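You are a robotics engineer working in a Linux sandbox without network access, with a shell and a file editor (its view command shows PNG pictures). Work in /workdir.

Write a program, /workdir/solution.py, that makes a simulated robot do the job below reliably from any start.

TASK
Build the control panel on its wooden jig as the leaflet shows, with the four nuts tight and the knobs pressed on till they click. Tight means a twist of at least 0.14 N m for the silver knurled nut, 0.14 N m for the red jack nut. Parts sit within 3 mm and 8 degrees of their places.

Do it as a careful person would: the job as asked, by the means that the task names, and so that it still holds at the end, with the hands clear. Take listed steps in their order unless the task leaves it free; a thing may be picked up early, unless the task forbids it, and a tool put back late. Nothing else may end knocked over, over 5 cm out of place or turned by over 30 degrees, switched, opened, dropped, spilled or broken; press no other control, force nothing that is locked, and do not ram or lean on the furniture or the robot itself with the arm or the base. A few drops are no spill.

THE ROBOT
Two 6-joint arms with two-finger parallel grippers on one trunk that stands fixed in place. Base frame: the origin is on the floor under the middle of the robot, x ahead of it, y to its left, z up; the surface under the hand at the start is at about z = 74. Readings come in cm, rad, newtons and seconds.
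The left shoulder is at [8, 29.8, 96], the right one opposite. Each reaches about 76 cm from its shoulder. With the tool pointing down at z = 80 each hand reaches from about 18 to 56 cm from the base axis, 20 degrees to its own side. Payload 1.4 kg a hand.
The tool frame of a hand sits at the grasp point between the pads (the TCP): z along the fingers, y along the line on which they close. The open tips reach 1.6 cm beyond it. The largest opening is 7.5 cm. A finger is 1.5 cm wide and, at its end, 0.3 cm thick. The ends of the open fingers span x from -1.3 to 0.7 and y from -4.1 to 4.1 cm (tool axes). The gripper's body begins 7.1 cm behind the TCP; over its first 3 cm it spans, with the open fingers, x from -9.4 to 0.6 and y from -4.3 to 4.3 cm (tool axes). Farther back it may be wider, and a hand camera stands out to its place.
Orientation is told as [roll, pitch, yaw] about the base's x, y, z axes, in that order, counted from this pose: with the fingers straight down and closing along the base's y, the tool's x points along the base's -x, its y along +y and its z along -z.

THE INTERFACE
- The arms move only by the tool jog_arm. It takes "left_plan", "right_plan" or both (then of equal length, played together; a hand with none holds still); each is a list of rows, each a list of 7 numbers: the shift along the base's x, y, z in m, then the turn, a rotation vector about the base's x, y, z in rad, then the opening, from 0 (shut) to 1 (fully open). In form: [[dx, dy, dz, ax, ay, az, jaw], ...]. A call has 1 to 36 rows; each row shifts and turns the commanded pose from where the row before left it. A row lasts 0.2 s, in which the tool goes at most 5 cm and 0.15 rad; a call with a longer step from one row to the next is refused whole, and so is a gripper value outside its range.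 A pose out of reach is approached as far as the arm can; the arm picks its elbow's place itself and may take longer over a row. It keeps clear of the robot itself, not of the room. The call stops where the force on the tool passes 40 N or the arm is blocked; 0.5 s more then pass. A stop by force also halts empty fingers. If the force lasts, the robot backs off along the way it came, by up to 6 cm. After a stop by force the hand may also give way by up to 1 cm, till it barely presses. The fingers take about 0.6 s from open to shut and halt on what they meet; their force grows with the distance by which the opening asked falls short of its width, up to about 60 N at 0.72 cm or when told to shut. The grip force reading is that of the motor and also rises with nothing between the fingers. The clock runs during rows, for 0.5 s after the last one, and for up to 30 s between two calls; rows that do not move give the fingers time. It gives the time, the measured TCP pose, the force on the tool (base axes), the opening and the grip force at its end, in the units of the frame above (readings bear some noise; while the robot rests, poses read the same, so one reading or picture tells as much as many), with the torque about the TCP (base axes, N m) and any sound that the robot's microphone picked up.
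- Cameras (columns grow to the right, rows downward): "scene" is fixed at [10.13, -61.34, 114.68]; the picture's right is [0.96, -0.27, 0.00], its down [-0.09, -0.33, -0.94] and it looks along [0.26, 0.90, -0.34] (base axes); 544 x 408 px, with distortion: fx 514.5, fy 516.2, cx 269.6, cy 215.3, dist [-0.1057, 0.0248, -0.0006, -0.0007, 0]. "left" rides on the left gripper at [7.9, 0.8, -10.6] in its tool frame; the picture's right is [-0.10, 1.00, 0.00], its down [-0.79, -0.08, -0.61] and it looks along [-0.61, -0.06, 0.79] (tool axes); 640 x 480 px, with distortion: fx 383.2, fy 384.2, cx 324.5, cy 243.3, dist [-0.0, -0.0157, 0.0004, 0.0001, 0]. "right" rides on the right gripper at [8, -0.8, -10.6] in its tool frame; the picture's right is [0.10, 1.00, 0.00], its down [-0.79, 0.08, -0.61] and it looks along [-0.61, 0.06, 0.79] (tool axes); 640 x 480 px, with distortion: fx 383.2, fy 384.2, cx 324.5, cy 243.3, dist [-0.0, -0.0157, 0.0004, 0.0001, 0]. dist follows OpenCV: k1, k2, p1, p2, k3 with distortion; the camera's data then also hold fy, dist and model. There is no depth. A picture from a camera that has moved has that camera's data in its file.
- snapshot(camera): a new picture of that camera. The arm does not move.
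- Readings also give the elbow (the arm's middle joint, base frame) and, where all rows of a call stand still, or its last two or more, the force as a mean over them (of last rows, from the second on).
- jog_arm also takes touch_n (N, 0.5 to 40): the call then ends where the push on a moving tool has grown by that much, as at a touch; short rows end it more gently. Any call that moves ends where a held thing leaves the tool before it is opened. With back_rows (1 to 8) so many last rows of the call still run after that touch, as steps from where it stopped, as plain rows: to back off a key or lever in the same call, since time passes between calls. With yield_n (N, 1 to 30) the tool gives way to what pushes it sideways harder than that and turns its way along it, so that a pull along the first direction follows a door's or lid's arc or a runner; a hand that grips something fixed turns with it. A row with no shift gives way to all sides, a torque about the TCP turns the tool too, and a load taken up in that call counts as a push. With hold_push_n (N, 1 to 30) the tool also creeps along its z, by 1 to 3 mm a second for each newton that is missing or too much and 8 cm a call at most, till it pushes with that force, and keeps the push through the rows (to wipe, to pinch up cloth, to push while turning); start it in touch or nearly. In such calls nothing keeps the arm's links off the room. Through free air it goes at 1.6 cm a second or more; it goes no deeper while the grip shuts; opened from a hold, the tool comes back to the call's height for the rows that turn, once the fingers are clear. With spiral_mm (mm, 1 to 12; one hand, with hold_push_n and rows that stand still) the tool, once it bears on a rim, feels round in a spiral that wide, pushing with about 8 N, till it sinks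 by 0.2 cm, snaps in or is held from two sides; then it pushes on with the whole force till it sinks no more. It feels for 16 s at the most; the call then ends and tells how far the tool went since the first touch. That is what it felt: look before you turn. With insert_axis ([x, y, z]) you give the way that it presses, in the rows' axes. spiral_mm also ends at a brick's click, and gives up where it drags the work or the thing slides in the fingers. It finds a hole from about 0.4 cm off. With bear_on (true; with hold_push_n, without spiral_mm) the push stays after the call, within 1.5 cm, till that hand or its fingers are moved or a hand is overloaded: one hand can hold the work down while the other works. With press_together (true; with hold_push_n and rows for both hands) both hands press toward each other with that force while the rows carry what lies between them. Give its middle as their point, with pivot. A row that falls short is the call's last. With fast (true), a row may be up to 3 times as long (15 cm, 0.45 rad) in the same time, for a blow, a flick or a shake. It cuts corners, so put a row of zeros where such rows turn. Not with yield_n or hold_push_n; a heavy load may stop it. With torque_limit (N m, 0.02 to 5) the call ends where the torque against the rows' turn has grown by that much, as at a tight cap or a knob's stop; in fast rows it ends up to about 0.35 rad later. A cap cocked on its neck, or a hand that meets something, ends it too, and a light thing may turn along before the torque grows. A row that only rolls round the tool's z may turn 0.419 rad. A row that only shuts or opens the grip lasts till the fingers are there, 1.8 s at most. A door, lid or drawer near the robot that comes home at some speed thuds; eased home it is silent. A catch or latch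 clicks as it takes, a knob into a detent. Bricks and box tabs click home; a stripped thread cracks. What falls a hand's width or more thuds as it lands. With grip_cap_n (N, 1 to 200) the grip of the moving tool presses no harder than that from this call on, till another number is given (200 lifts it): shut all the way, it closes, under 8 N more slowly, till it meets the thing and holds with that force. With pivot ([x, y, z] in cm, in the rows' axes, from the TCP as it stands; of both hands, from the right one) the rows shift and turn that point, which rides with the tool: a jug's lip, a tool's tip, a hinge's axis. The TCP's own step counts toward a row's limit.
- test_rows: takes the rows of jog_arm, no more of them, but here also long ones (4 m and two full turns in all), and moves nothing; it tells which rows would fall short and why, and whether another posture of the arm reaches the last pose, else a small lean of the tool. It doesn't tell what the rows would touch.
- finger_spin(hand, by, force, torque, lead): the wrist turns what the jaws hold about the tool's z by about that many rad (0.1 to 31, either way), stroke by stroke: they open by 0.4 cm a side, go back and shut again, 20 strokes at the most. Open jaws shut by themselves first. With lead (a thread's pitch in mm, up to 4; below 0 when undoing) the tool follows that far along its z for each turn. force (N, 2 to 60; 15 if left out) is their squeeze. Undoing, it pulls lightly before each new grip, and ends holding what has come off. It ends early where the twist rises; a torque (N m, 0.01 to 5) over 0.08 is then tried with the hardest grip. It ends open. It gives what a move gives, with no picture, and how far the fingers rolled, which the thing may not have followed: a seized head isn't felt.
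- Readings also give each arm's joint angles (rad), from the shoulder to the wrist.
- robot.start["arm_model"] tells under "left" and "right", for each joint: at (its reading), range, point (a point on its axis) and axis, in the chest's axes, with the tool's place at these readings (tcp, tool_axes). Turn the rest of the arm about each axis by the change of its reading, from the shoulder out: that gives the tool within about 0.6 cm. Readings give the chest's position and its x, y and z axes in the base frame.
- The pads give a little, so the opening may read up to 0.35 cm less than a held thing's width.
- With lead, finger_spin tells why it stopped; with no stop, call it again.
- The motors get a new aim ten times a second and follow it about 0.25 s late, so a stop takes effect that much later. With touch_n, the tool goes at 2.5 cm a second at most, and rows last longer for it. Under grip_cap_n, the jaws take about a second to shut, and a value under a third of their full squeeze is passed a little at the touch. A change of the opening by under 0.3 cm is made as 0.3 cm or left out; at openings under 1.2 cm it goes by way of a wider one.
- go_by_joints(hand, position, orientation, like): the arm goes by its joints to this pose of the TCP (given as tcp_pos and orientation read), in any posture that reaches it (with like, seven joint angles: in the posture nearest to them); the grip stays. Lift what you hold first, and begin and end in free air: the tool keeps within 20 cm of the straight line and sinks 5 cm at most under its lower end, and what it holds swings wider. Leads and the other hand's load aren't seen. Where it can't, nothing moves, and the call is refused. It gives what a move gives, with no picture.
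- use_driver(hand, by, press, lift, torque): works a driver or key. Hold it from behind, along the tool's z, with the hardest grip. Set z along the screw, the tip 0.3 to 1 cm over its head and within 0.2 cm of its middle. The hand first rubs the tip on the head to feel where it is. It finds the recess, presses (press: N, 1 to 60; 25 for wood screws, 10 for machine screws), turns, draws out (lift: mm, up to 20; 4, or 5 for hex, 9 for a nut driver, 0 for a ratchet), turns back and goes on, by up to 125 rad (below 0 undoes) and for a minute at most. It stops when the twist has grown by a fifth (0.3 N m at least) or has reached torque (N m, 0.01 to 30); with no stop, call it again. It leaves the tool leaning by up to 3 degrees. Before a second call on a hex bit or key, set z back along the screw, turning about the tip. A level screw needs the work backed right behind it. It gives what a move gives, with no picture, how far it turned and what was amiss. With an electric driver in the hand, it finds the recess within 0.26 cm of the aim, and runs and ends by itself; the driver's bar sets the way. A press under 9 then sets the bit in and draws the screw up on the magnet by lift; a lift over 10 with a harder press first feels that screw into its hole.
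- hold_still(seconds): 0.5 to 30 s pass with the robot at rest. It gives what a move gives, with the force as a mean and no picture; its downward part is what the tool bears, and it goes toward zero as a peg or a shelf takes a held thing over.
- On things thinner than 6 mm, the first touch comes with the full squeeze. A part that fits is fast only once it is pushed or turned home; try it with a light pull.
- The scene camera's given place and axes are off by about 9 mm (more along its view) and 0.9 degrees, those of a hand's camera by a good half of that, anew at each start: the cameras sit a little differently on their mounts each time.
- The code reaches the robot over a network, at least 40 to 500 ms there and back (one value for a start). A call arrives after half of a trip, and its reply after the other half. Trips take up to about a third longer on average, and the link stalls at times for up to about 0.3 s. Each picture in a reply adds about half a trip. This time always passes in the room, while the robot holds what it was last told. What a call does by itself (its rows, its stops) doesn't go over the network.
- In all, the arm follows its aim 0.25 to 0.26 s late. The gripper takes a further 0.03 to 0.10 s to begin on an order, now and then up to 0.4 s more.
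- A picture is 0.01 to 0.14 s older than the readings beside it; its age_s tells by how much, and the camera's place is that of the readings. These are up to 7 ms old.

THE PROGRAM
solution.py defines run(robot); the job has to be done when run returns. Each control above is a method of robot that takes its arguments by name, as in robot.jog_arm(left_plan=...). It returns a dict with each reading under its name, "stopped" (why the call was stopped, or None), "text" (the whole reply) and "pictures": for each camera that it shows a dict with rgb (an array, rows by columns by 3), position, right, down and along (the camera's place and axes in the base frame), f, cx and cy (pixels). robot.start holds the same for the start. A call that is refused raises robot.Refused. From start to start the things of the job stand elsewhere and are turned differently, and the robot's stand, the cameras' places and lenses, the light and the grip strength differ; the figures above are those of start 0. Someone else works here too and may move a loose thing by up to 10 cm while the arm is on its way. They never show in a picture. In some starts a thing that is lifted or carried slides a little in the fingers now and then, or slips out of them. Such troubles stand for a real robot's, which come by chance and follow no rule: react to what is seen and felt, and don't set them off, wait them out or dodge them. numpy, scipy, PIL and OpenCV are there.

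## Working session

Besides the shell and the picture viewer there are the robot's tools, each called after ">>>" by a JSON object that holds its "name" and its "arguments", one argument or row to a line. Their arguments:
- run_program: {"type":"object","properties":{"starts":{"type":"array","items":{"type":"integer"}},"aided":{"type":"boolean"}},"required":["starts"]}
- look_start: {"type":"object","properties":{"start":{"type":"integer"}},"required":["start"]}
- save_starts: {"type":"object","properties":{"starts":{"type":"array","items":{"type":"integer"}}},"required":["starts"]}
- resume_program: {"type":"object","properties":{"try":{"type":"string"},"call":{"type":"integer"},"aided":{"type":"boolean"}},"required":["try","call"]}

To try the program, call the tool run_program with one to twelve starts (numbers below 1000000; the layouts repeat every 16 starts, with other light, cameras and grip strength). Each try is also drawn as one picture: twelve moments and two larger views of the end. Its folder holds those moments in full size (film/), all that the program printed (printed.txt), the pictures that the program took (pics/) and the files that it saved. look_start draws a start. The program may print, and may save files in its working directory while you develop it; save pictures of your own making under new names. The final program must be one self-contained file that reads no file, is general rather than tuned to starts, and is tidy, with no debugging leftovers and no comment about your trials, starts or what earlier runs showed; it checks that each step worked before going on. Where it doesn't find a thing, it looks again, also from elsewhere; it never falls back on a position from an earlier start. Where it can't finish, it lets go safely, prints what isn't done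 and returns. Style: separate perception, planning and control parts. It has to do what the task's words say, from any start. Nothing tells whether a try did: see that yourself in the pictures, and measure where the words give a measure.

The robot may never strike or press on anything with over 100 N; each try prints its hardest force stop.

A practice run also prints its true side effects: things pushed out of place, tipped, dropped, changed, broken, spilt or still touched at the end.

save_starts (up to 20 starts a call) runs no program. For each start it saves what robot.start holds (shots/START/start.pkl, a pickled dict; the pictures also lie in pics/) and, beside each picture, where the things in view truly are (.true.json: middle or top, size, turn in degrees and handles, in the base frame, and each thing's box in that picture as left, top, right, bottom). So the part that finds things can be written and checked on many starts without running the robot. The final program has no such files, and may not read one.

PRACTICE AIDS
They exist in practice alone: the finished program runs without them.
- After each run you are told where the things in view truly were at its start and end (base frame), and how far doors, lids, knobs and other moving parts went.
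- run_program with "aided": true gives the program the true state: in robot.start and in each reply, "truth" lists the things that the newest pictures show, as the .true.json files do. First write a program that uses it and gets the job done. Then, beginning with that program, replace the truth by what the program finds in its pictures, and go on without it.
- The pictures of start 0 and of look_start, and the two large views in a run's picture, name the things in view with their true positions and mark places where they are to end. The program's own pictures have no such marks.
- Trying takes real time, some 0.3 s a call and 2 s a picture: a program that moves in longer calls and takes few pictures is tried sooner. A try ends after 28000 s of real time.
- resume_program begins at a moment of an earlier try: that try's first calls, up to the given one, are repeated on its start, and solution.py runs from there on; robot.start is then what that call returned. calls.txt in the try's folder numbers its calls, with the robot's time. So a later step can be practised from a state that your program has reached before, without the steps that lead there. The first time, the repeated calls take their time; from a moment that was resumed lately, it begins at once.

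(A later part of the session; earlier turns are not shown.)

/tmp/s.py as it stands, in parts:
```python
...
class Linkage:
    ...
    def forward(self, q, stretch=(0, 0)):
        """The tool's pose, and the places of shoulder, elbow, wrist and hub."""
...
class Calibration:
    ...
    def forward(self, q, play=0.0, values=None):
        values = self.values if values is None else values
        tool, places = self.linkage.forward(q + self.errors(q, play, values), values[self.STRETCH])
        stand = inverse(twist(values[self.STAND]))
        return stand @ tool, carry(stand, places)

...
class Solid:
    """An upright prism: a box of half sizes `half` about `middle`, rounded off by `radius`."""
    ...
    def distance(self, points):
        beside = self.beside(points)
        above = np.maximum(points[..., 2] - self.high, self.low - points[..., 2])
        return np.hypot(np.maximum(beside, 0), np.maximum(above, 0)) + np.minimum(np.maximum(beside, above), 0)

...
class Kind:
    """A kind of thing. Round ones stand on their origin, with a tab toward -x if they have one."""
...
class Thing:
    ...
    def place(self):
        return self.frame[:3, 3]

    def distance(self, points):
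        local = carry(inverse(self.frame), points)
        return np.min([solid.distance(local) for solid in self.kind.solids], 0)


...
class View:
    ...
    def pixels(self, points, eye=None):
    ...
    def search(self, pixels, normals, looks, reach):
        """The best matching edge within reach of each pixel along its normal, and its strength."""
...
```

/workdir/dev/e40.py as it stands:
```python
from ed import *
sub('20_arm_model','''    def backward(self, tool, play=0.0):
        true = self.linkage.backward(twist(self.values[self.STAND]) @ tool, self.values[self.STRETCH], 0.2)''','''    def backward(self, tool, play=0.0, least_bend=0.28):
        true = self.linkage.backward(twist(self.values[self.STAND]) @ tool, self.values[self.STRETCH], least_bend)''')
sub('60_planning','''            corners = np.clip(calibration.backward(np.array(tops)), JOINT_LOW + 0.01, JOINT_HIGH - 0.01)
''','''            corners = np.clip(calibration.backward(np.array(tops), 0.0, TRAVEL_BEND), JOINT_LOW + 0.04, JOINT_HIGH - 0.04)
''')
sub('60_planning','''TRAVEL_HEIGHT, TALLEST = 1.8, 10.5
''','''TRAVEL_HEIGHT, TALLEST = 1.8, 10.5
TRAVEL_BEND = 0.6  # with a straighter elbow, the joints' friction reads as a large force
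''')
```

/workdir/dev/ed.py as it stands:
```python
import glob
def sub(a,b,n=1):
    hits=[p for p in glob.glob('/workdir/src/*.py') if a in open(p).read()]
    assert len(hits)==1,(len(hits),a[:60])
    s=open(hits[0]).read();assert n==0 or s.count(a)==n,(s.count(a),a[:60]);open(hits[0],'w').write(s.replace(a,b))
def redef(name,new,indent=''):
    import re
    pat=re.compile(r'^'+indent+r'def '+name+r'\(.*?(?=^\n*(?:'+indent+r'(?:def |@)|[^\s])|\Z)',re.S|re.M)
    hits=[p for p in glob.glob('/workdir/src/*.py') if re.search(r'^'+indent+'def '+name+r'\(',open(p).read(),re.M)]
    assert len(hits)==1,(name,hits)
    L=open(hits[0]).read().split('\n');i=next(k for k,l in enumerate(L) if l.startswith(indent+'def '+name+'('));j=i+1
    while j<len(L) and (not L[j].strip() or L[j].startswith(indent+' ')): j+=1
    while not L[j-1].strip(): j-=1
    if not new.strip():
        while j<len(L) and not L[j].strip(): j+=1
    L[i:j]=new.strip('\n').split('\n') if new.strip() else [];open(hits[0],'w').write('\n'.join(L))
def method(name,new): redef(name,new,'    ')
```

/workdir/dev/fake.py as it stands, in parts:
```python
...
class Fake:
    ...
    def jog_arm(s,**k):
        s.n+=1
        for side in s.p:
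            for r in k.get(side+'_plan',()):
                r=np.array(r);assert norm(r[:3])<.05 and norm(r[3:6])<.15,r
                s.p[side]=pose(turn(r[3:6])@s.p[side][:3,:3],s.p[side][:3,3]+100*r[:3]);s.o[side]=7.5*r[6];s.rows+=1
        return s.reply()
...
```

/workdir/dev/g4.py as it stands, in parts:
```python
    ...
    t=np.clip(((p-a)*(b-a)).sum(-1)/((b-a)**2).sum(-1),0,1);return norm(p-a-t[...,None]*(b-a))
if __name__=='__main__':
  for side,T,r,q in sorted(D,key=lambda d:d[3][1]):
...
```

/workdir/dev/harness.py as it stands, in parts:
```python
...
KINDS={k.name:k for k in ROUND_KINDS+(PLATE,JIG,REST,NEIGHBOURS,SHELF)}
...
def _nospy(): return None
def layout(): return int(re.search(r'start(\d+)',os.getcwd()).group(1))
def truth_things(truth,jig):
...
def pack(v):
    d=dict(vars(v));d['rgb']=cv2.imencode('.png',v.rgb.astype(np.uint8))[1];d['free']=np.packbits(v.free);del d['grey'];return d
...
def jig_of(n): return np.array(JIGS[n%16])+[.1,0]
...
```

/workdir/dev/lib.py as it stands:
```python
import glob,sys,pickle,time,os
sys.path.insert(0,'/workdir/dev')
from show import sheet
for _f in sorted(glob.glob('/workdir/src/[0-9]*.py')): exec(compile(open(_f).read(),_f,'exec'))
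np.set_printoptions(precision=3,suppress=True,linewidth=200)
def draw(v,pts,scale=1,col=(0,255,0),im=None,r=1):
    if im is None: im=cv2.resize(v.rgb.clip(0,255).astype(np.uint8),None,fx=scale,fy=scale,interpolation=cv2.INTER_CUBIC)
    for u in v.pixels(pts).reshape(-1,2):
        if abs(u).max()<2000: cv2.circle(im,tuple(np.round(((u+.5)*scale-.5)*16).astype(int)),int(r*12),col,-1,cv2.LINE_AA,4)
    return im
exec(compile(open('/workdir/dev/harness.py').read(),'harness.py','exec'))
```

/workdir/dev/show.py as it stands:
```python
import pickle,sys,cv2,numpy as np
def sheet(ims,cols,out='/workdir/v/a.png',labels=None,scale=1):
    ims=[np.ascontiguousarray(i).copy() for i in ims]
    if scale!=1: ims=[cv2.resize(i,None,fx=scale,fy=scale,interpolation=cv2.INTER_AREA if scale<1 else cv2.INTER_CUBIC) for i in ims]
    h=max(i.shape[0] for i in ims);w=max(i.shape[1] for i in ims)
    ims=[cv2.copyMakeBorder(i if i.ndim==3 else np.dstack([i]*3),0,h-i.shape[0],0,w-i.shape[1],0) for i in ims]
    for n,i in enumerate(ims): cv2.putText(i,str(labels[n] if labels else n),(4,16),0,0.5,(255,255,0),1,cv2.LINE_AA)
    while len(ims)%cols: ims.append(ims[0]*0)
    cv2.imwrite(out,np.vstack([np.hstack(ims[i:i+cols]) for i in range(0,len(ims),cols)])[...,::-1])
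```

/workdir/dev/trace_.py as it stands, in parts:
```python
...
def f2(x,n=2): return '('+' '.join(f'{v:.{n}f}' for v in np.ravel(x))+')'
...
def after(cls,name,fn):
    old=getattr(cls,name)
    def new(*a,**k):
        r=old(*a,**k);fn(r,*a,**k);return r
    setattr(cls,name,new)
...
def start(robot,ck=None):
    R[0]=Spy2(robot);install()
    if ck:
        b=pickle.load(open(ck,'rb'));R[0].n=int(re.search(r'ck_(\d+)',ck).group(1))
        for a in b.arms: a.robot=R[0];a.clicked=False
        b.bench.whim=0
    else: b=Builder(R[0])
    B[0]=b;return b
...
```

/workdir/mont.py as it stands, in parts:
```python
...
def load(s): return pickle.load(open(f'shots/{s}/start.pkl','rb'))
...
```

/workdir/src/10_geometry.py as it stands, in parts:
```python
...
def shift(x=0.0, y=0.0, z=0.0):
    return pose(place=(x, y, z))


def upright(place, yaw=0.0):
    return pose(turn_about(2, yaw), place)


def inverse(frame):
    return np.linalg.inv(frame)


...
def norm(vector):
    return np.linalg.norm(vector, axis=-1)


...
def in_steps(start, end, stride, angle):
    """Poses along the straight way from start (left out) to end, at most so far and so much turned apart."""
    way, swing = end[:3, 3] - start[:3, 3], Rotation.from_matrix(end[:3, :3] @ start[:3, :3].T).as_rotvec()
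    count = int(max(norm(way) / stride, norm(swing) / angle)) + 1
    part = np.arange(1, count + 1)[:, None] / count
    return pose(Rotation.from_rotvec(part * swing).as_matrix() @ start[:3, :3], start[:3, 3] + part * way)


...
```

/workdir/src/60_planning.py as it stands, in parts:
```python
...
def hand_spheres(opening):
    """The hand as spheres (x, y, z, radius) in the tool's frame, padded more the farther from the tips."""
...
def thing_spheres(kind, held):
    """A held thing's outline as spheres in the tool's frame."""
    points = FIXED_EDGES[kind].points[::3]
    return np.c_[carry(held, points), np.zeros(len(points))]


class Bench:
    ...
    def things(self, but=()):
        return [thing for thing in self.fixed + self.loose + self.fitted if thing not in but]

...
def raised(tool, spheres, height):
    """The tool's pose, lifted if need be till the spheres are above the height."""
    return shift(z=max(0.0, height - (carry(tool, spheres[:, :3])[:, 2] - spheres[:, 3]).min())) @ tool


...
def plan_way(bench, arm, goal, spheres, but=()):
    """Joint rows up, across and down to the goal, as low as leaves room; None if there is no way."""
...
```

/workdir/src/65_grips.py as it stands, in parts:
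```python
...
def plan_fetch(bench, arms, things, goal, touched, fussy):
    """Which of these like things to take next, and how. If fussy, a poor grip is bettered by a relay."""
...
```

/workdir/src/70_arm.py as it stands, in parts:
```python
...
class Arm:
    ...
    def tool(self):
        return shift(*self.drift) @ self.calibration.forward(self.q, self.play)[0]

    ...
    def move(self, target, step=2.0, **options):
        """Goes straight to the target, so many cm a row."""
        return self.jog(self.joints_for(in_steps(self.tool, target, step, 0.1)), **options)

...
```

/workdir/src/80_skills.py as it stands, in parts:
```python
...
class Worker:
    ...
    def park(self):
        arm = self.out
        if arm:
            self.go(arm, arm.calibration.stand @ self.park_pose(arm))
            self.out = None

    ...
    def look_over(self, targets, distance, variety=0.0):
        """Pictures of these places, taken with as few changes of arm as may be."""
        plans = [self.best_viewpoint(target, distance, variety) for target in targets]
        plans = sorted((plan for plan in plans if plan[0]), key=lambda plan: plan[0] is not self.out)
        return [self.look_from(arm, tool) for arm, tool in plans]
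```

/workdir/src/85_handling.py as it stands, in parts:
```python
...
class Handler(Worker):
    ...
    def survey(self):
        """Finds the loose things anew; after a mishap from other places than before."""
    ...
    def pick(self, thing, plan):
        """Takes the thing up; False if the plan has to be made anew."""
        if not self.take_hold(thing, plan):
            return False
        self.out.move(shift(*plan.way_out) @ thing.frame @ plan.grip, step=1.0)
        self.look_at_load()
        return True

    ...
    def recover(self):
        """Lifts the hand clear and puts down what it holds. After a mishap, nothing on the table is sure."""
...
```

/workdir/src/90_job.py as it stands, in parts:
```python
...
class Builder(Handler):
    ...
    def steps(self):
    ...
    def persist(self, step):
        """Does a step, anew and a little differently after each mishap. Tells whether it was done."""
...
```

```bash
cd /workdir/dev; sed -i "s/sub('20_arm_model',/sub(/; s/sub('60_planning',/sub(/" e40.py; python e40.py
cat > drops.py <<'EOF'
# development only: lets go of parts on their way to the jig, to see how they land and to save pictures of them
from trace_ import *
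import trace_ as T
def let_go(b,goal,rng,lo=0.35):
    arm=b.out
    spheres=np.vstack([hand_spheres(arm.opening),thing_spheres(b.load.kind,b.held)])
    way=plan_way(b.bench,arm,goal@inverse(b.held),spheres)
    k=int(rng.uniform(lo,1)*len(way));arm.drift=np.zeros(3)
    if k>20: arm.jog(way[:k-20]);way=way[k-20:];k=20
    aims=arm.linkage.forward(way[:k+3]+arm.lag)[0];aims=np.concatenate([in_steps(a,c,4.5,.145) for a,c in zip([arm.aim,*aims],aims)])
    poses=np.concatenate([arm.aim[None],aims]);sw=Rotation.from_matrix(poses[1:,:3,:3]@np.swapaxes(poses[:-1,:3,:3],1,2)).as_rotvec()
    jaw=np.zeros(len(aims));jaw[-3:]=(b.wide if b.load.kind is not PLATE or b.wide>4.5 else 4.6)/7.5
    rows=np.c_[np.diff(poses[:,:3,3],axis=0)/100,sw,jaw]
    r=arm.robot.jog_arm(**{arm.side+'_plan':rows.tolist()});arm.state.clear();arm.state.update(r);arm.aim=arm.told;arm.lag*=0;arm.jaw=jaw[-1]*7.5
    return (arm.tool@b.held)[:3,3]
def main(robot):
    b=start(robot);n=layout();rng=np.random.default_rng(n);upto=[1,3,5,6,6,8][n//16%6];jig=jig_of(n);out=[]
    for name,step in list(b.steps())[:upto]:
        if not b.persist(step): print('FAILED',name);return
    b.bench.whim=0
    if not b.bench.loose: b.survey()
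    order=[t for t in b.bench.loose if t.kind is not PLATE];rng.shuffle(order);order=order[:6]+[t for t in b.bench.loose if t.kind is PLATE]
    if upto==5: order=order[-1:]+order[:4]
    seen={}
    for i,th in enumerate(order):
        k=th.kind;j=rng.integers(3)
        seat=upright(POCKETS[3 if k is JACK else j]) if k.has_tab else PLATE_SEAT if k is PLATE else KNOB_SEATS[j] if k is KNOB else shift(z=.6)@NUT_SEATS[3 if k is RED_NUT else j]
        try:
            touched=[b.bench.jig]+b.bench.fitted
            th,plan=plan_fetch(b.bench,b.arms,[th],seat,touched,False)
            if not plan or not b.pick(th,plan): continue
            goal=shift(z=3.6 if k is PLATE else 2.5)@plan.goal
            at=let_go(b,goal,rng);b.load=None
            b.out.move(raised(b.out.tool,hand_spheres(7.5),6),step=1.5)
            known=[t for t in b.bench.things() if t.kind is not NEIGHBOURS];views=[];tr={}
            for d in (22,19,19):
                views+=b.look_over([np.r_[at[:2],0 if b.bench.jig.distance(at[None]*[1,1,0])[0]<1 else -2]],d,1.0)
                for t in R[0].truth: tr[t['name'],tuple(t['centre'])]=t
                new=[t for t in tr.values() if NAME.get(t['name']) is k and all(o.kind is not k or norm(o.place[:2]-np.array(t['centre'][:2])+jig)>1.6 for o in known)]
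                if new: t=min(new,key=lambda t:norm(np.array(t['centre'][:2])-jig-at[:2]));at=np.array(t['centre'])-np.r_[jig,76.5]
            if new:
                print(f"{k.name[:3]}{f2(at,1)}t{t['tilt']}",end=' ')
                b.bench.loose.append(Thing(Kind('x',(Solid(0,-.1,.1,(2,9)),) if k is PLATE else (Solid(1.6,-1.8,1.8),)) if t['tilt']>3 else k,truth_things([t],jig)[0].frame if t['tilt']<=3 else upright(at,np.radians(t['yaw']+90))))
                KINDS['x']=b.bench.loose[-1].kind
            else: print(k.name[:3],'lost',end=' ')
            pickle.dump(dict(views=[pack(v) for v in views],kind=k,true=t if new else None,truth=list(tr.values()),known=[(o.kind.name,o.frame) for o in known]),open(f'drop{i}.pkl','wb'))
        except Mishap as m:
            print('[',str(m)[:40],']',end=' ');loose=b.bench.loose
            try: b.recover()
            except Mishap: return
            b.bench.loose=loose
    tr={}
    def keep(r,*a):
        for t in R[0].truth: tr[t['name'],tuple(t['centre'])]=t
    after(Arm,'look',keep)
    views=b.look_over(SURVEY,25)
    pickle.dump(dict(views=[pack(v) for v in views],truth=list(tr.values()),fitted=[(o.kind.name,o.frame) for o in b.bench.fitted],shelf=b.bench.shelf.frame),open('all.pkl','wb'))
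    b.park()
EOF
cat > /workdir/solution.py <<'EOF'
import sys; sys.path.insert(0,'/workdir/dev')
import drops
def run(robot): drops.main(robot)
EOF
python -c "import drops"
```

```text
(no output)
```

>>> {"name": "run_program", "arguments": {
  "starts": [288,290,309,310,328,333,340,345,359,374],
  "aided": true
}}

```text
start 288: the program ran to its end; ended at 518 s after 212 calls; force stops 0; side effects: none; picture: runs/036_start288/film.png
truly, at the start (base frame, cm): large volume potentiometer middle [27.7, 30.6, 75.8], turned -83.0 degrees; large volume potentiometer middle [32.5, 23.9, 75.8], turned -105.0 degrees; blue tone potentiometer middle [38.4, 29.6, 75.8], turned 72.0 degrees; black jack socket middle [41.3, 18.3, 75.0], turned 94.0 degrees; tapered control panel middle [25.3, 2.1, 74.8], turned -86.0 degrees; silver knurled nut middle [44.8, 7.8, 74.4], turned -10.0 degrees; silver knurled nut middle [32.4, -7.6, 74.4], turned -179.0 degrees; silver knurled nut middle [19.3, -3.0, 74.4], turned 29.0 degrees; red jack nut middle [42.7, -10.7, 74.4], turned -178.0 degrees; black skirted knob middle [44.6, 12.7, 74.9], turned 166.0 degrees; black skirted knob middle [23.5, 23.9, 74.9], turned -32.0 degrees; black skirted knob middle [47.7, 26.2, 74.9], turned -9.0 degrees; steel pole piece middle [27.0, -18.0, 75.8], turned -90.0 degrees; steel pole piece middle [31.0, -18.0, 75.8], turned -90.0 degrees; steel pole piece middle [35.0, -18.0, 75.8], turned -90.0 degrees; steel pole piece middle [27.0, -22.0, 75.8], turned -90.0 degrees
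truly, at the end (base frame, cm): large volume potentiometer middle [36.5, 29.4, 75.1], turned -178.0 degrees; large volume potentiometer middle [33.7, 22.3, 75.8], turned -106.0 degrees; blue tone potentiometer middle [38.5, 29.6, 75.8], turned 71.0 degrees; black jack socket middle [32.4, 6.4, 77.6], turned -119.0 degrees; tapered control panel middle [41.9, 4.2, 74.1], turned -68.0 degrees; silver knurled nut middle [44.8, 7.8, 74.4], turned -10.0 degrees; silver knurled nut middle [32.4, -7.6, 74.4], turned -179.0 degrees; silver knurled nut middle [19.3, -3.0, 74.4], turned 29.0 degrees; red jack nut middle [41.1, -6.3, 74.4], turned -162.0 degrees; black skirted knob middle [44.6, 12.7, 74.9], turned 166.0 degrees; black skirted knob middle [20.3, 16.6, 75.1], turned -71.0 degrees; black skirted knob middle [38.5, 19.7, 74.9], turned 31.0 degrees; green pickup base middle [21.3, -35.5, 76.2], turned -90.0 degrees; grey bar magnet middle [27.5, -51.5, 74.4], turned -90.0 degrees; grey bar magnet middle [22.5, -51.5, 74.4], turned -90.0 degrees; wound coil middle [34.0, -52.0, 74.7], turned -90.0 degrees
kno(-12.8 6.6 -1.4)t99 red(8.0 -16.3 -2.1)t0 jac(-0.7 -3.6 1.1)t0 kno(5.4 9.7 -1.6)t0 vol(0.6 12.3 -0.7)t0 [ the volume potentiometer is no longer wh ] pla(8.8 -5.8 -2.4)t0

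start 290: the program ran to its end; ended at 499 s after 203 calls; force stops 0; side effects: none; picture: runs/036_start290/film.png
truly, at the start (base frame, cm): large volume potentiometer middle [54.8, 13.9, 75.8], turned 125.0 degrees; large volume potentiometer middle [39.3, 18.8, 75.8], turned 161.0 degrees; blue tone potentiometer middle [49.4, 23.4, 75.8], turned -155.0 degrees; black jack socket middle [49.1, 13.2, 75.0], turned -8.0 degrees; tapered control panel middle [32.0, 5.0, 75.1], turned -90.0 degrees; silver knurled nut middle [26.6, -4.0, 74.4], turned -92.0 degrees; silver knurled nut middle [48.7, -10.1, 74.4], turned -16.0 degrees; silver knurled nut middle [47.2, 18.6, 74.4], turned -70.0 degrees; red jack nut middle [37.9, 5.5, 74.4], turned 40.0 degrees; black skirted knob middle [52.3, -0.6, 74.9], turned 54.0 degrees; black skirted knob middle [32.7, 17.3, 74.9], turned -179.0 degrees; black skirted knob middle [57.6, 6.3, 74.9], turned -93.0 degrees; steel pole piece middle [37.0, -23.0, 75.8], turned -90.0 degrees; steel pole piece middle [41.0, -23.0, 75.8], turned -90.0 degrees; steel pole piece middle [37.0, -27.0, 75.8], turned -90.0 degrees; steel pole piece middle [45.0, -23.0, 75.8], turned -90.0 degrees
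truly, at the end (base frame, cm): large volume potentiometer middle [43.8, 5.7, 78.3], turned -114.0 degrees; large volume potentiometer middle [39.3, 18.8, 75.8], turned 161.0 degrees; black jack socket middle [49.1, 13.2, 75.0], turned -8.0 degrees; tapered control panel middle [32.0, 5.0, 75.1], turned -90.0 degrees; silver knurled nut middle [33.4, -7.4, 74.4], turned -101.0 degrees; silver knurled nut middle [53.8, -11.3, 74.4], turned -12.0 degrees; silver knurled nut middle [44.3, 10.9, 76.7], turned 40.0 degrees; black skirted knob middle [52.3, -0.6, 74.9], turned 54.0 degrees; black skirted knob middle [31.1, 18.2, 74.9], turned 179.0 degrees; black skirted knob middle [57.6, 6.3, 74.9], turned -93.0 degrees; green pickup base middle [31.3, -40.5, 76.2], turned -90.0 degrees; grey bar magnet middle [32.5, -56.5, 74.4], turned -90.0 degrees; steel pole piece middle [37.0, -27.0, 75.8], turned -90.0 degrees; grey bar magnet middle [37.5, -56.5, 74.4], turned -90.0 degrees; steel pole piece middle [41.0, -27.0, 75.8], turned -90.0 degrees; steel pole piece middle [37.0, -23.0, 75.8], turned -90.0 degrees
kno(-12.0 13.2 -1.6)t0 [ the fingers missed the silver nut ] vol(0.7 0.7 1.8)t0 ton(0.4 -1.5 1.2)t57 sil(-9.7 -12.4 -2.1)t0 sil(1.2 5.9 0.2)t153

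start 309: the program ran to its end; ended at 502 s after 231 calls; force stops 0; side effects: none; picture: runs/036_start309/film.png
truly, at the start (base frame, cm): large volume potentiometer middle [35.4, 12.0, 75.8], turned -135.0 degrees; large volume potentiometer middle [41.3, 16.1, 75.8], turned -159.0 degrees; blue tone potentiometer middle [26.7, 7.1, 75.8], turned -108.0 degrees; black jack socket middle [59.4, 14.6, 75.0], turned -6.0 degrees; tapered control panel middle [33.1, -7.6, 74.9], turned -53.0 degrees; silver knurled nut middle [47.8, 13.1, 74.4], turned -67.0 degrees; silver knurled nut middle [32.2, -19.7, 74.4], turned -158.0 degrees; silver knurled nut middle [54.7, -0.3, 74.4], turned -131.0 degrees; red jack nut middle [47.8, -23.1, 74.4], turned -165.0 degrees; black skirted knob middle [37.0, 5.3, 74.9], turned -119.0 degrees; black skirted knob middle [56.2, -7.1, 74.9], turned 107.0 degrees; black skirted knob middle [48.8, 4.2, 74.9], turned -2.0 degrees; steel pole piece middle [37.0, -28.0, 75.8], turned -90.0 degrees; steel pole piece middle [41.0, -28.0, 75.8], turned -90.0 degrees; steel pole piece middle [37.0, -32.0, 75.8], turned -90.0 degrees; steel pole piece middle [45.0, -28.0, 75.8], turned -90.0 degrees
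truly, at the end (base frame, cm): large volume potentiometer middle [43.5, 6.6, 77.7], turned -90.0 degrees; large volume potentiometer middle [43.4, 2.3, 77.7], turned -90.0 degrees; blue tone potentiometer middle [33.2, 8.5, 75.8], turned -58.0 degrees; black jack socket middle [49.2, 1.4, 74.7], turned -145.0 degrees; tapered control panel middle [32.9, -14.1, 74.1], turned -54.0 degrees; silver knurled nut middle [47.8, 13.1, 74.4], turned -67.0 degrees; silver knurled nut middle [32.2, -19.7, 74.4], turned -158.0 degrees; red jack nut middle [44.1, -7.9, 76.9], turned -118.0 degrees; black skirted knob middle [27.1, 14.7, 75.1], turned 77.0 degrees; black skirted knob middle [48.4, -5.5, 75.1], turned 109.0 degrees; black skirted knob middle [52.8, 1.9, 75.1], turned -17.0 degrees; steel pole piece middle [45.0, -28.0, 75.8], turned -90.0 degrees; steel pole piece middle [49.0, -28.0, 75.8], turned -90.0 degrees; steel pole piece middle [41.0, -28.0, 75.8], turned -90.0 degrees; steel pole piece middle [37.0, -28.0, 75.8], turned -90.0 degrees; steel pole piece middle [45.0, -32.0, 75.8], turned -90.0 degrees
kno(9.7 2.2 -1.4)t99 kno(9.7 2.2 -1.4)t99 jac(6.1 1.4 -1.8)t132 red(1.0 -7.9 0.4)t0 kno(9.7 1.9 -1.4)t99 ton(-9.9 8.5 -0.7)t0 [ stopped in row 5 (right hand): the held  ]

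start 310: the program ran to its end; ended at 727 s after 312 calls; force stops 1, the hardest at 48 N; side effects: none; picture: runs/036_start310/film.png
truly, at the start (base frame, cm): large volume potentiometer middle [59.1, 9.5, 75.8], turned 139.0 degrees; large volume potentiometer middle [35.9, 20.3, 75.8], turned -171.0 degrees; blue tone potentiometer middle [60.1, -4.4, 75.8], turned -53.0 degrees; black jack socket middle [48.3, 12.0, 75.0], turned 140.0 degrees; tapered control panel middle [37.0, 0.0, 75.1], turned -90.0 degrees; silver knurled nut middle [42.0, -9.6, 74.4], turned -102.0 degrees; silver knurled nut middle [33.1, -4.0, 74.4], turned 34.0 degrees; silver knurled nut middle [41.5, -21.7, 74.4], turned -137.0 degrees; red jack nut middle [53.5, 8.6, 74.4], turned -150.0 degrees; black skirted knob middle [54.3, -4.3, 74.9], turned -75.0 degrees; black skirted knob middle [40.8, -14.9, 74.9], turned 73.0 degrees; black skirted knob middle [56.4, -13.5, 74.9], turned -35.0 degrees; steel pole piece middle [42.0, -28.0, 75.8], turned -90.0 degrees; steel pole piece middle [46.0, -28.0, 75.8], turned -90.0 degrees; steel pole piece middle [42.0, -32.0, 75.8], turned -90.0 degrees; steel pole piece middle [46.0, -32.0, 75.8], turned -90.0 degrees
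truly, at the end (base frame, cm): large volume potentiometer middle [48.4, 2.2, 77.7], turned -92.0 degrees; large volume potentiometer middle [48.5, 6.6, 77.7], turned -90.0 degrees; blue tone potentiometer middle [60.1, -4.4, 75.8], turned -53.0 degrees; tapered control panel middle [41.8, -1.1, 74.8], turned -83.0 degrees; silver knurled nut middle [41.9, -9.5, 74.4], turned -102.0 degrees; silver knurled nut middle [33.3, -5.7, 74.4], turned 44.0 degrees; silver knurled nut middle [49.8, -2.6, 76.8], turned -90.0 degrees; red jack nut middle [39.6, -8.3, 74.4], turned 165.0 degrees; black skirted knob middle [64.1, 20.6, 74.9], turned 136.0 degrees; black skirted knob middle [40.8, -14.9, 74.9], turned 73.0 degrees; black skirted knob middle [50.5, 0.0, 77.4], turned -20.0 degrees; green pickup base middle [36.3, -45.5, 76.2], turned -90.0 degrees; steel pole piece middle [42.0, -32.0, 75.8], turned -90.0 degrees; steel pole piece middle [42.0, -28.0, 75.8], turned -90.0 degrees; steel pole piece middle [46.0, -32.0, 75.8], turned -90.0 degrees; short spreader middle [51.0, 45.8, 76.4], turned 0.0 degrees
Mishap: stopped in row 3 (left hand): the force on the tool passed its limit at 48 N (the readings are from after the stop); the commanded pose is now the measured one
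sil(1.7 -2.6 0.3)t90 red(-8.5 -8.3 -2.1)t0 sil(-14.8 -5.7 -2.1)t0 jac(-6.1 -2.6 -1.8)t132 kno(16.0 20.6 -1.6)t180 kno(2.4 0.0 0.9)t0 pla(-6.3 -1.1 -1.7)t16

start 328: the program ran to its end; ended at 490 s after 242 calls; force stops 0; side effects: none; picture: runs/036_start328/film.png
truly, at the start (base frame, cm): large volume potentiometer middle [43.5, 8.6, 75.8], turned 128.0 degrees; large volume potentiometer middle [51.1, 0.6, 75.8], turned -91.0 degrees; blue tone potentiometer middle [51.4, -8.5, 75.8], turned 172.0 degrees; black jack socket middle [35.6, 3.1, 75.0], turned -85.0 degrees; tapered control panel middle [28.5, -9.0, 74.8], turned -82.0 degrees; silver knurled nut middle [39.7, -20.5, 74.4], turned -70.0 degrees; silver knurled nut middle [56.8, -20.6, 74.4], turned 145.0 degrees; silver knurled nut middle [32.1, -31.2, 74.4], turned 98.0 degrees; red jack nut middle [35.6, -14.0, 74.4], turned 154.0 degrees; black skirted knob middle [37.8, -8.2, 74.9], turned -171.0 degrees; black skirted knob middle [57.3, -13.9, 74.9], turned 172.0 degrees; black skirted knob middle [48.0, -27.3, 74.9], turned 163.0 degrees; steel pole piece middle [37.0, -33.0, 75.8], turned -90.0 degrees; steel pole piece middle [41.0, -33.0, 75.8], turned -90.0 degrees; steel pole piece middle [45.0, -33.0, 75.8], turned -90.0 degrees; steel pole piece middle [37.0, -37.0, 75.8], turned -90.0 degrees
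truly, at the end (base frame, cm): large volume potentiometer middle [43.4, 1.6, 77.7], turned -90.0 degrees; large volume potentiometer middle [43.4, -2.8, 77.7], turned -91.0 degrees; blue tone potentiometer middle [43.5, -7.2, 77.7], turned -90.0 degrees; black jack socket middle [43.4, -11.6, 76.9], turned -91.0 degrees; tapered control panel middle [28.5, -9.0, 74.8], turned -82.0 degrees; silver knurled nut middle [34.5, 4.5, 74.4], turned 138.0 degrees; silver knurled nut middle [32.1, -31.2, 74.4], turned 98.0 degrees; red jack nut middle [40.3, -14.5, 76.9], turned -117.0 degrees; black skirted knob middle [37.8, -8.2, 74.9], turned -171.0 degrees; black skirted knob middle [57.3, -13.9, 74.9], turned 172.0 degrees; black skirted knob middle [47.3, -16.7, 74.9], turned 173.0 degrees; steel pole piece middle [37.0, -37.0, 75.8], turned -90.0 degrees; green pickup base middle [31.3, -50.5, 76.2], turned -90.0 degrees; steel pole piece middle [37.0, -33.0, 75.8], turned -90.0 degrees; steel pole piece middle [41.0, -37.0, 75.8], turned -90.0 degrees; steel pole piece middle [41.0, -33.0, 75.8], turned -90.0 degrees
sil(-8.6 9.5 -2.1)t0 red(-2.8 -9.5 0.4)t0 [ the knob is no longer where it was ] kno(4.2 -11.7 -1.6)t0

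start 333: the program ran to its end; ended at 598 s after 312 calls; force stops 0; side effects: none; picture: runs/036_start333/film.png
truly, at the start (base frame, cm): large volume potentiometer middle [33.1, 21.5, 75.8], turned 35.0 degrees; large volume potentiometer middle [54.9, 4.4, 75.8], turned -112.0 degrees; blue tone potentiometer middle [59.7, -1.2, 75.8], turned 114.0 degrees; black jack socket middle [63.5, 10.5, 75.0], turned 139.0 degrees; tapered control panel middle [36.1, 6.5, 75.1], turned -94.0 degrees; silver knurled nut middle [43.0, 3.9, 74.4], turned -21.0 degrees; silver knurled nut middle [49.2, -14.2, 74.4], turned -3.0 degrees; silver knurled nut middle [45.1, -8.2, 74.4], turned 15.0 degrees; red jack nut middle [55.8, 13.5, 74.4], turned 47.0 degrees; black skirted knob middle [52.5, 18.5, 74.9], turned 94.0 degrees; black skirted knob middle [52.7, 23.5, 74.9], turned 26.0 degrees; black skirted knob middle [62.9, -10.3, 74.9], turned 72.0 degrees; green pickup base middle [36.3, -40.5, 76.2], turned -90.0 degrees; grey bar magnet middle [37.5, -56.5, 74.4], turned -90.0 degrees; steel pole piece middle [42.0, -27.0, 75.8], turned -90.0 degrees; grey bar magnet middle [42.5, -56.5, 74.4], turned -90.0 degrees
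truly, at the end (base frame, cm): large volume potentiometer middle [48.5, 11.6, 77.7], turned -90.0 degrees; large volume potentiometer middle [48.3, 7.2, 77.7], turned -90.0 degrees; black jack socket middle [48.2, -1.6, 76.9], turned -90.0 degrees; tapered control panel middle [45.4, 4.9, 76.6], turned -91.0 degrees; silver knurled nut middle [49.2, -14.2, 74.4], turned -3.0 degrees; silver knurled nut middle [46.4, 9.8, 77.6], turned 2.0 degrees; black skirted knob middle [52.2, 21.0, 74.9], turned 34.0 degrees; green pickup base middle [36.3, -40.5, 76.2], turned -90.0 degrees; grey bar magnet middle [37.5, -56.5, 74.4], turned -90.0 degrees; grey bar magnet middle [42.5, -56.5, 74.4], turned -90.0 degrees; short spreader middle [51.0, 50.8, 76.4], turned 0.0 degrees; steel pole piece middle [42.0, -23.0, 75.8], turned -90.0 degrees; wound coil middle [49.0, -57.0, 74.7], turned -90.0 degrees; wide neck block middle [55.0, 61.0, 77.6], turned -90.0 degrees; red pickup cover middle [59.0, -40.5, 75.4], turned -90.0 degrees; wound coil middle [55.0, -57.0, 74.7], turned -90.0 degrees
pla(-2.7 -0.1 0.1)t0 sil(-1.7 4.8 1.1)t90 kno(3.1 0.3 0.9)t0 kno(4.1 16.0 -1.6)t0 red(4.6 -3.1 -1.5)t90

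start 340: the program ran to its end; ended at 625 s after 299 calls; force stops 0; side effects: none; picture: runs/036_start340/film.png
truly, at the start (base frame, cm): large volume potentiometer middle [54.8, 8.5, 75.8], turned 37.0 degrees; large volume potentiometer middle [53.0, -2.3, 75.8], turned 115.0 degrees; blue tone potentiometer middle [26.1, 12.2, 75.8], turned 53.0 degrees; black jack socket middle [46.3, 8.0, 75.0], turned 94.0 degrees; tapered control panel middle [27.0, -5.0, 75.1], turned -90.0 degrees; silver knurled nut middle [26.6, -29.3, 74.4], turned -9.0 degrees; silver knurled nut middle [37.4, 8.3, 74.4], turned 117.0 degrees; silver knurled nut middle [33.0, -13.0, 74.4], turned 169.0 degrees; red jack nut middle [26.3, -17.1, 74.4], turned 23.0 degrees; black skirted knob middle [48.4, -12.2, 74.9], turned -22.0 degrees; black skirted knob middle [45.6, -17.7, 74.9], turned -170.0 degrees; black skirted knob middle [32.7, -4.6, 74.9], turned 137.0 degrees; short spreader middle [41.0, 40.8, 76.4], turned 0.0 degrees; steel pole piece middle [32.0, -33.0, 75.8], turned -90.0 degrees; steel pole piece middle [36.0, -33.0, 75.8], turned -90.0 degrees; steel pole piece middle [40.0, -33.0, 75.8], turned -90.0 degrees
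truly, at the end (base frame, cm): large volume potentiometer middle [38.4, 1.6, 77.7], turned -92.0 degrees; large volume potentiometer middle [38.5, -2.8, 77.7], turned -90.0 degrees; blue tone potentiometer middle [38.4, -7.2, 77.7], turned -90.0 degrees; black jack socket middle [38.3, -11.6, 76.9], turned -90.0 degrees; tapered control panel middle [39.1, -5.0, 77.4], turned -90.0 degrees; silver knurled nut middle [33.1, -23.5, 74.4], turned 0.0 degrees; silver knurled nut middle [39.1, -0.2, 77.9], turned 125.0 degrees; silver knurled nut middle [36.6, -9.1, 77.4], turned -162.0 degrees; red jack nut middle [26.3, -17.1, 74.4], turned 23.0 degrees; black skirted knob middle [50.2, -13.2, 74.9], turned -47.0 degrees; black skirted knob middle [47.2, -9.6, 75.1], turned 44.0 degrees; black skirted knob middle [35.3, -6.5, 77.6], turned 76.0 degrees; steel pole piece middle [32.0, -37.0, 75.8], turned -90.0 degrees; green pickup base middle [26.3, -50.5, 76.2], turned -90.0 degrees; steel pole piece middle [32.0, -33.0, 75.8], turned -90.0 degrees; steel pole piece middle [36.0, -37.0, 75.8], turned -90.0 degrees
kno(-2.8 -1.5 1.1)t99 sil(1.0 4.8 1.4)t0 sil(-5.0 -18.5 -2.1)t0 kno(-2.8 -1.5 1.1)t99 [ the knob is no longer where it was ] sil(-1.5 -4.1 0.9)t42

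start 345: the program ran to its end; ended at 590 s after 320 calls; force stops 0; side effects: none; picture: runs/036_start345/film.png
truly, at the start (base frame, cm): large volume potentiometer middle [50.8, -2.0, 75.8], turned -89.0 degrees; large volume potentiometer middle [40.4, 12.7, 75.8], turned 138.0 degrees; blue tone potentiometer middle [28.2, 14.3, 75.8], turned 147.0 degrees; black jack socket middle [45.5, 9.3, 75.0], turned -20.0 degrees; tapered control panel middle [27.2, -1.5, 75.1], turned -92.0 degrees; silver knurled nut middle [38.9, -20.2, 74.4], turned 52.0 degrees; silver knurled nut middle [22.3, -25.6, 74.4], turned 153.0 degrees; silver knurled nut middle [44.0, -1.5, 74.4], turned -7.0 degrees; red jack nut middle [34.1, -16.5, 74.4], turned -115.0 degrees; black skirted knob middle [52.8, 4.8, 74.9], turned 130.0 degrees; black skirted knob middle [45.2, -25.7, 74.9], turned -68.0 degrees; black skirted knob middle [44.2, -17.2, 74.9], turned -105.0 degrees; steel pole piece middle [32.0, -33.0, 75.8], turned -90.0 degrees; steel pole piece middle [36.0, -33.0, 75.8], turned -90.0 degrees; steel pole piece middle [40.0, -33.0, 75.8], turned -90.0 degrees; steel pole piece middle [32.0, -37.0, 75.8], turned -90.0 degrees
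truly, at the end (base frame, cm): large volume potentiometer middle [38.5, -2.9, 77.7], turned -90.0 degrees; large volume potentiometer middle [38.4, 1.5, 77.7], turned -90.0 degrees; blue tone potentiometer middle [38.5, -7.3, 77.7], turned -91.0 degrees; black jack socket middle [38.4, -11.7, 76.9], turned -90.0 degrees; tapered control panel middle [39.0, -5.1, 77.4], turned -90.0 degrees; silver knurled nut middle [39.3, -17.0, 74.4], turned 70.0 degrees; silver knurled nut middle [38.5, 7.4, 74.9], turned 36.0 degrees; silver knurled nut middle [39.0, 1.5, 78.5], turned 158.0 degrees; red jack nut middle [36.8, -14.2, 76.9], turned -111.0 degrees; black skirted knob middle [46.5, 9.1, 74.9], turned -125.0 degrees; black skirted knob middle [44.2, -17.2, 74.9], turned -105.0 degrees; steel pole piece middle [32.0, -37.0, 75.8], turned -90.0 degrees; green pickup base middle [26.3, -50.5, 76.2], turned -90.0 degrees; steel pole piece middle [32.0, -33.0, 75.8], turned -90.0 degrees; steel pole piece middle [36.0, -37.0, 75.8], turned -90.0 degrees; steel pole piece middle [36.0, -33.0, 75.8], turned -90.0 degrees
kno(2.7 4.3 2.0)t0 sil(0.9 6.5 2.0)t0 red(-1.3 -9.2 0.4)t0 kno(9.5 8.8 -1.6)t0 sil(0.4 12.4 -1.6)t90 sil(1.2 -12.0 -2.1)t0

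start 359: the program ran to its end; ended at 699 s after 364 calls; force stops 0; side effects: none; picture: runs/036_start359/film.png
truly, at the start (base frame, cm): large volume potentiometer middle [55.5, 1.7, 75.8], turned -78.0 degrees; large volume potentiometer middle [33.8, 3.6, 75.8], turned -1.0 degrees; blue tone potentiometer middle [42.6, 4.0, 75.8], turned -148.0 degrees; black jack socket middle [53.2, 6.9, 75.0], turned 156.0 degrees; tapered control panel middle [32.0, -11.7, 74.1], turned -91.0 degrees; silver knurled nut middle [41.4, -22.6, 74.4], turned 117.0 degrees; silver knurled nut middle [50.3, -20.5, 74.4], turned -100.0 degrees; silver knurled nut middle [42.9, -31.1, 74.4], turned 58.0 degrees; red jack nut middle [49.3, -2.0, 74.4], turned 128.0 degrees; black skirted knob middle [34.3, 9.7, 74.9], turned -175.0 degrees; black skirted knob middle [49.3, -27.9, 74.9], turned -122.0 degrees; black skirted knob middle [43.8, -16.3, 74.9], turned 175.0 degrees; steel pole piece middle [32.0, -38.0, 75.8], turned -90.0 degrees; steel pole piece middle [36.0, -38.0, 75.8], turned -90.0 degrees; steel pole piece middle [40.0, -38.0, 75.8], turned -90.0 degrees; steel pole piece middle [44.0, -38.0, 75.8], turned -90.0 degrees
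truly, at the end (base frame, cm): large volume potentiometer middle [38.4, -7.8, 77.7], turned -90.0 degrees; large volume potentiometer middle [38.4, -3.4, 77.7], turned -90.0 degrees; blue tone potentiometer middle [38.4, -12.2, 77.7], turned -90.0 degrees; black jack socket middle [38.3, -16.6, 76.9], turned -91.0 degrees; tapered control panel middle [39.0, -10.1, 77.4], turned -90.0 degrees; silver knurled nut middle [39.6, -13.4, 77.9], turned 133.0 degrees; silver knurled nut middle [44.2, -9.2, 74.4], turned -21.0 degrees; silver knurled nut middle [42.9, -31.1, 74.4], turned 58.0 degrees; red jack nut middle [42.7, -9.1, 75.1], turned -110.0 degrees; black skirted knob middle [35.0, 5.9, 74.9], turned -149.0 degrees; black skirted knob middle [44.5, -18.6, 75.1], turned 144.0 degrees; black skirted knob middle [38.3, 5.0, 74.9], turned 125.0 degrees; steel pole piece middle [32.0, -42.0, 75.8], turned -90.0 degrees; steel pole piece middle [32.0, -38.0, 75.8], turned -90.0 degrees; steel pole piece middle [36.0, -42.0, 75.8], turned -90.0 degrees; steel pole piece middle [36.0, -38.0, 75.8], turned -90.0 degrees
red(5.2 1.7 -1.5)t90 sil(1.5 -3.4 1.4)t180 kno(0.2 15.0 -1.6)t0 kno(6.4 -8.6 -1.4)t99 sil(6.1 0.8 -2.1)t0 kno(-3.1 15.9 -1.6)t0

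start 374: the program ran to its end; ended at 1183 s after 560 calls; force stops 0; side effects: none; picture: runs/036_start374/film.png
truly, at the start (base frame, cm): large volume potentiometer middle [59.1, 9.5, 75.8], turned 139.0 degrees; large volume potentiometer middle [35.9, 20.3, 75.8], turned -171.0 degrees; blue tone potentiometer middle [60.1, -4.4, 75.8], turned -53.0 degrees; black jack socket middle [48.3, 12.0, 75.0], turned 140.0 degrees; tapered control panel middle [37.0, 0.0, 75.1], turned -90.0 degrees; silver knurled nut middle [42.0, -9.6, 74.4], turned -102.0 degrees; silver knurled nut middle [33.1, -4.0, 74.4], turned 34.0 degrees; silver knurled nut middle [41.5, -21.7, 74.4], turned -137.0 degrees; red jack nut middle [53.5, 8.6, 74.4], turned -150.0 degrees; black skirted knob middle [54.3, -4.3, 74.9], turned -75.0 degrees; black skirted knob middle [40.8, -14.9, 74.9], turned 73.0 degrees; black skirted knob middle [56.4, -13.5, 74.9], turned -35.0 degrees; steel pole piece middle [42.0, -28.0, 75.8], turned -90.0 degrees; short spreader middle [51.0, 45.8, 76.4], turned 0.0 degrees; steel pole piece middle [46.0, -28.0, 75.8], turned -90.0 degrees; steel pole piece middle [42.0, -32.0, 75.8], turned -90.0 degrees
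truly, at the end (base frame, cm): large volume potentiometer middle [48.4, 2.2, 77.7], turned -92.0 degrees; large volume potentiometer middle [48.3, 6.6, 77.7], turned -91.0 degrees; blue tone potentiometer middle [48.4, -2.2, 77.7], turned -89.0 degrees; black jack socket middle [48.4, -6.6, 76.9], turned -90.0 degrees; tapered control panel middle [49.0, -0.1, 77.4], turned -89.0 degrees; silver knurled nut middle [48.9, 6.6, 77.9], turned -122.0 degrees; silver knurled nut middle [49.0, 2.2, 77.9], turned 23.0 degrees; silver knurled nut middle [49.7, 5.3, 78.4], turned -70.0 degrees; red jack nut middle [37.0, -8.5, 74.4], turned 156.0 degrees; black skirted knob middle [40.9, -4.2, 75.1], turned -103.0 degrees; black skirted knob middle [50.4, 0.2, 78.5], turned -19.0 degrees; green pickup base middle [36.3, -45.5, 76.2], turned -90.0 degrees; steel pole piece middle [42.0, -32.0, 75.8], turned -90.0 degrees; steel pole piece middle [42.0, -28.0, 75.8], turned -90.0 degrees; steel pole piece middle [46.0, -32.0, 75.8], turned -90.0 degrees; short spreader middle [51.0, 45.8, 76.4], turned 0.0 degrees
kno(2.3 0.2 2.0)t0 red(-11.1 -8.5 -2.1)t0 sil lost kno(15.1 -3.1 -1.4)t99 kno(-7.2 -4.2 -1.4)t99
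```

```bash
cd /workdir/dev; cat show.py; cat > d1.py <<'EOF'
from lib import *
KINDS['x']=Kind('x',(Solid(1.6,-1.8,1.8),))
def cases():
    for f in sorted(glob.glob('/workdir/runs/036_*/drop*.pkl')):
        D=pickle.load(open(f,'rb'));n=int(re.search(r'start(\d+)',f).group(1))
        if not D['true']: continue
        D['at']=np.array(D['true']['centre'])-np.r_[jig_of(n),76.5];D['name']=f'{n}_{f[-5]}';D['n']=n
        yield D
if __name__=='__main__':
    ims=[]
    for D in cases():
        if D['true']['tilt']<3 or D['kind'] is PLATE: continue
        for v in map(unpack,D['views'][1:]):
            c=v.pixels(D['at'][None])[0]
            im=cv2.getRectSubPix(v.rgb,(96,96),tuple(c.astype(float))).clip(0,255).astype(np.uint8);im=cv2.resize(im,None,fx=1.65,fy=1.65,interpolation=cv2.INTER_CUBIC)
            cv2.putText(im,f"{D['name']} {D['true']['tilt']}",(2,12),0,.4,(255,255,0),1);ims.append(im)
    while len(ims)%8: ims.append(ims[0]*0)
    cv2.imwrite('/workdir/v/a.png',np.vstack([np.hstack(ims[i:i+8]) for i in range(0,len(ims),8)])[...,::-1]);print(len(ims))
EOF
python d1.py
```

```text
import pickle,sys,cv2,numpy as np
def sheet(ims,cols,out='/workdir/v/a.png',labels=None,scale=1):
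    ims=[np.ascontiguousarray(i).copy() for i in ims]
    if scale!=1: ims=[cv2.resize(i,None,fx=scale,fy=scale,interpolation=cv2.INTER_AREA if scale<1 else cv2.INTER_CUBIC) for i in ims]
    h=max(i.shape[0] for i in ims);w=max(i.shape[1] for i in ims)
    ims=[cv2.copyMakeBorder(i if i.ndim==3 else np.dstack([i]*3),0,h-i.shape[0],0,w-i.shape[1],0) for i in ims]
    for n,i in enumerate(ims): cv2.putText(i,str(labels[n] if labels else n),(4,16),0,0.5,(255,255,0),1,cv2.LINE_AA)
    while len(ims)%cols: ims.append(ims[0]*0)
    cv2.imwrite(out,np.vstack([np.hstack(ims[i:i+cols]) for i in range(0,len(ims),cols)])[...,::-1])
48
```

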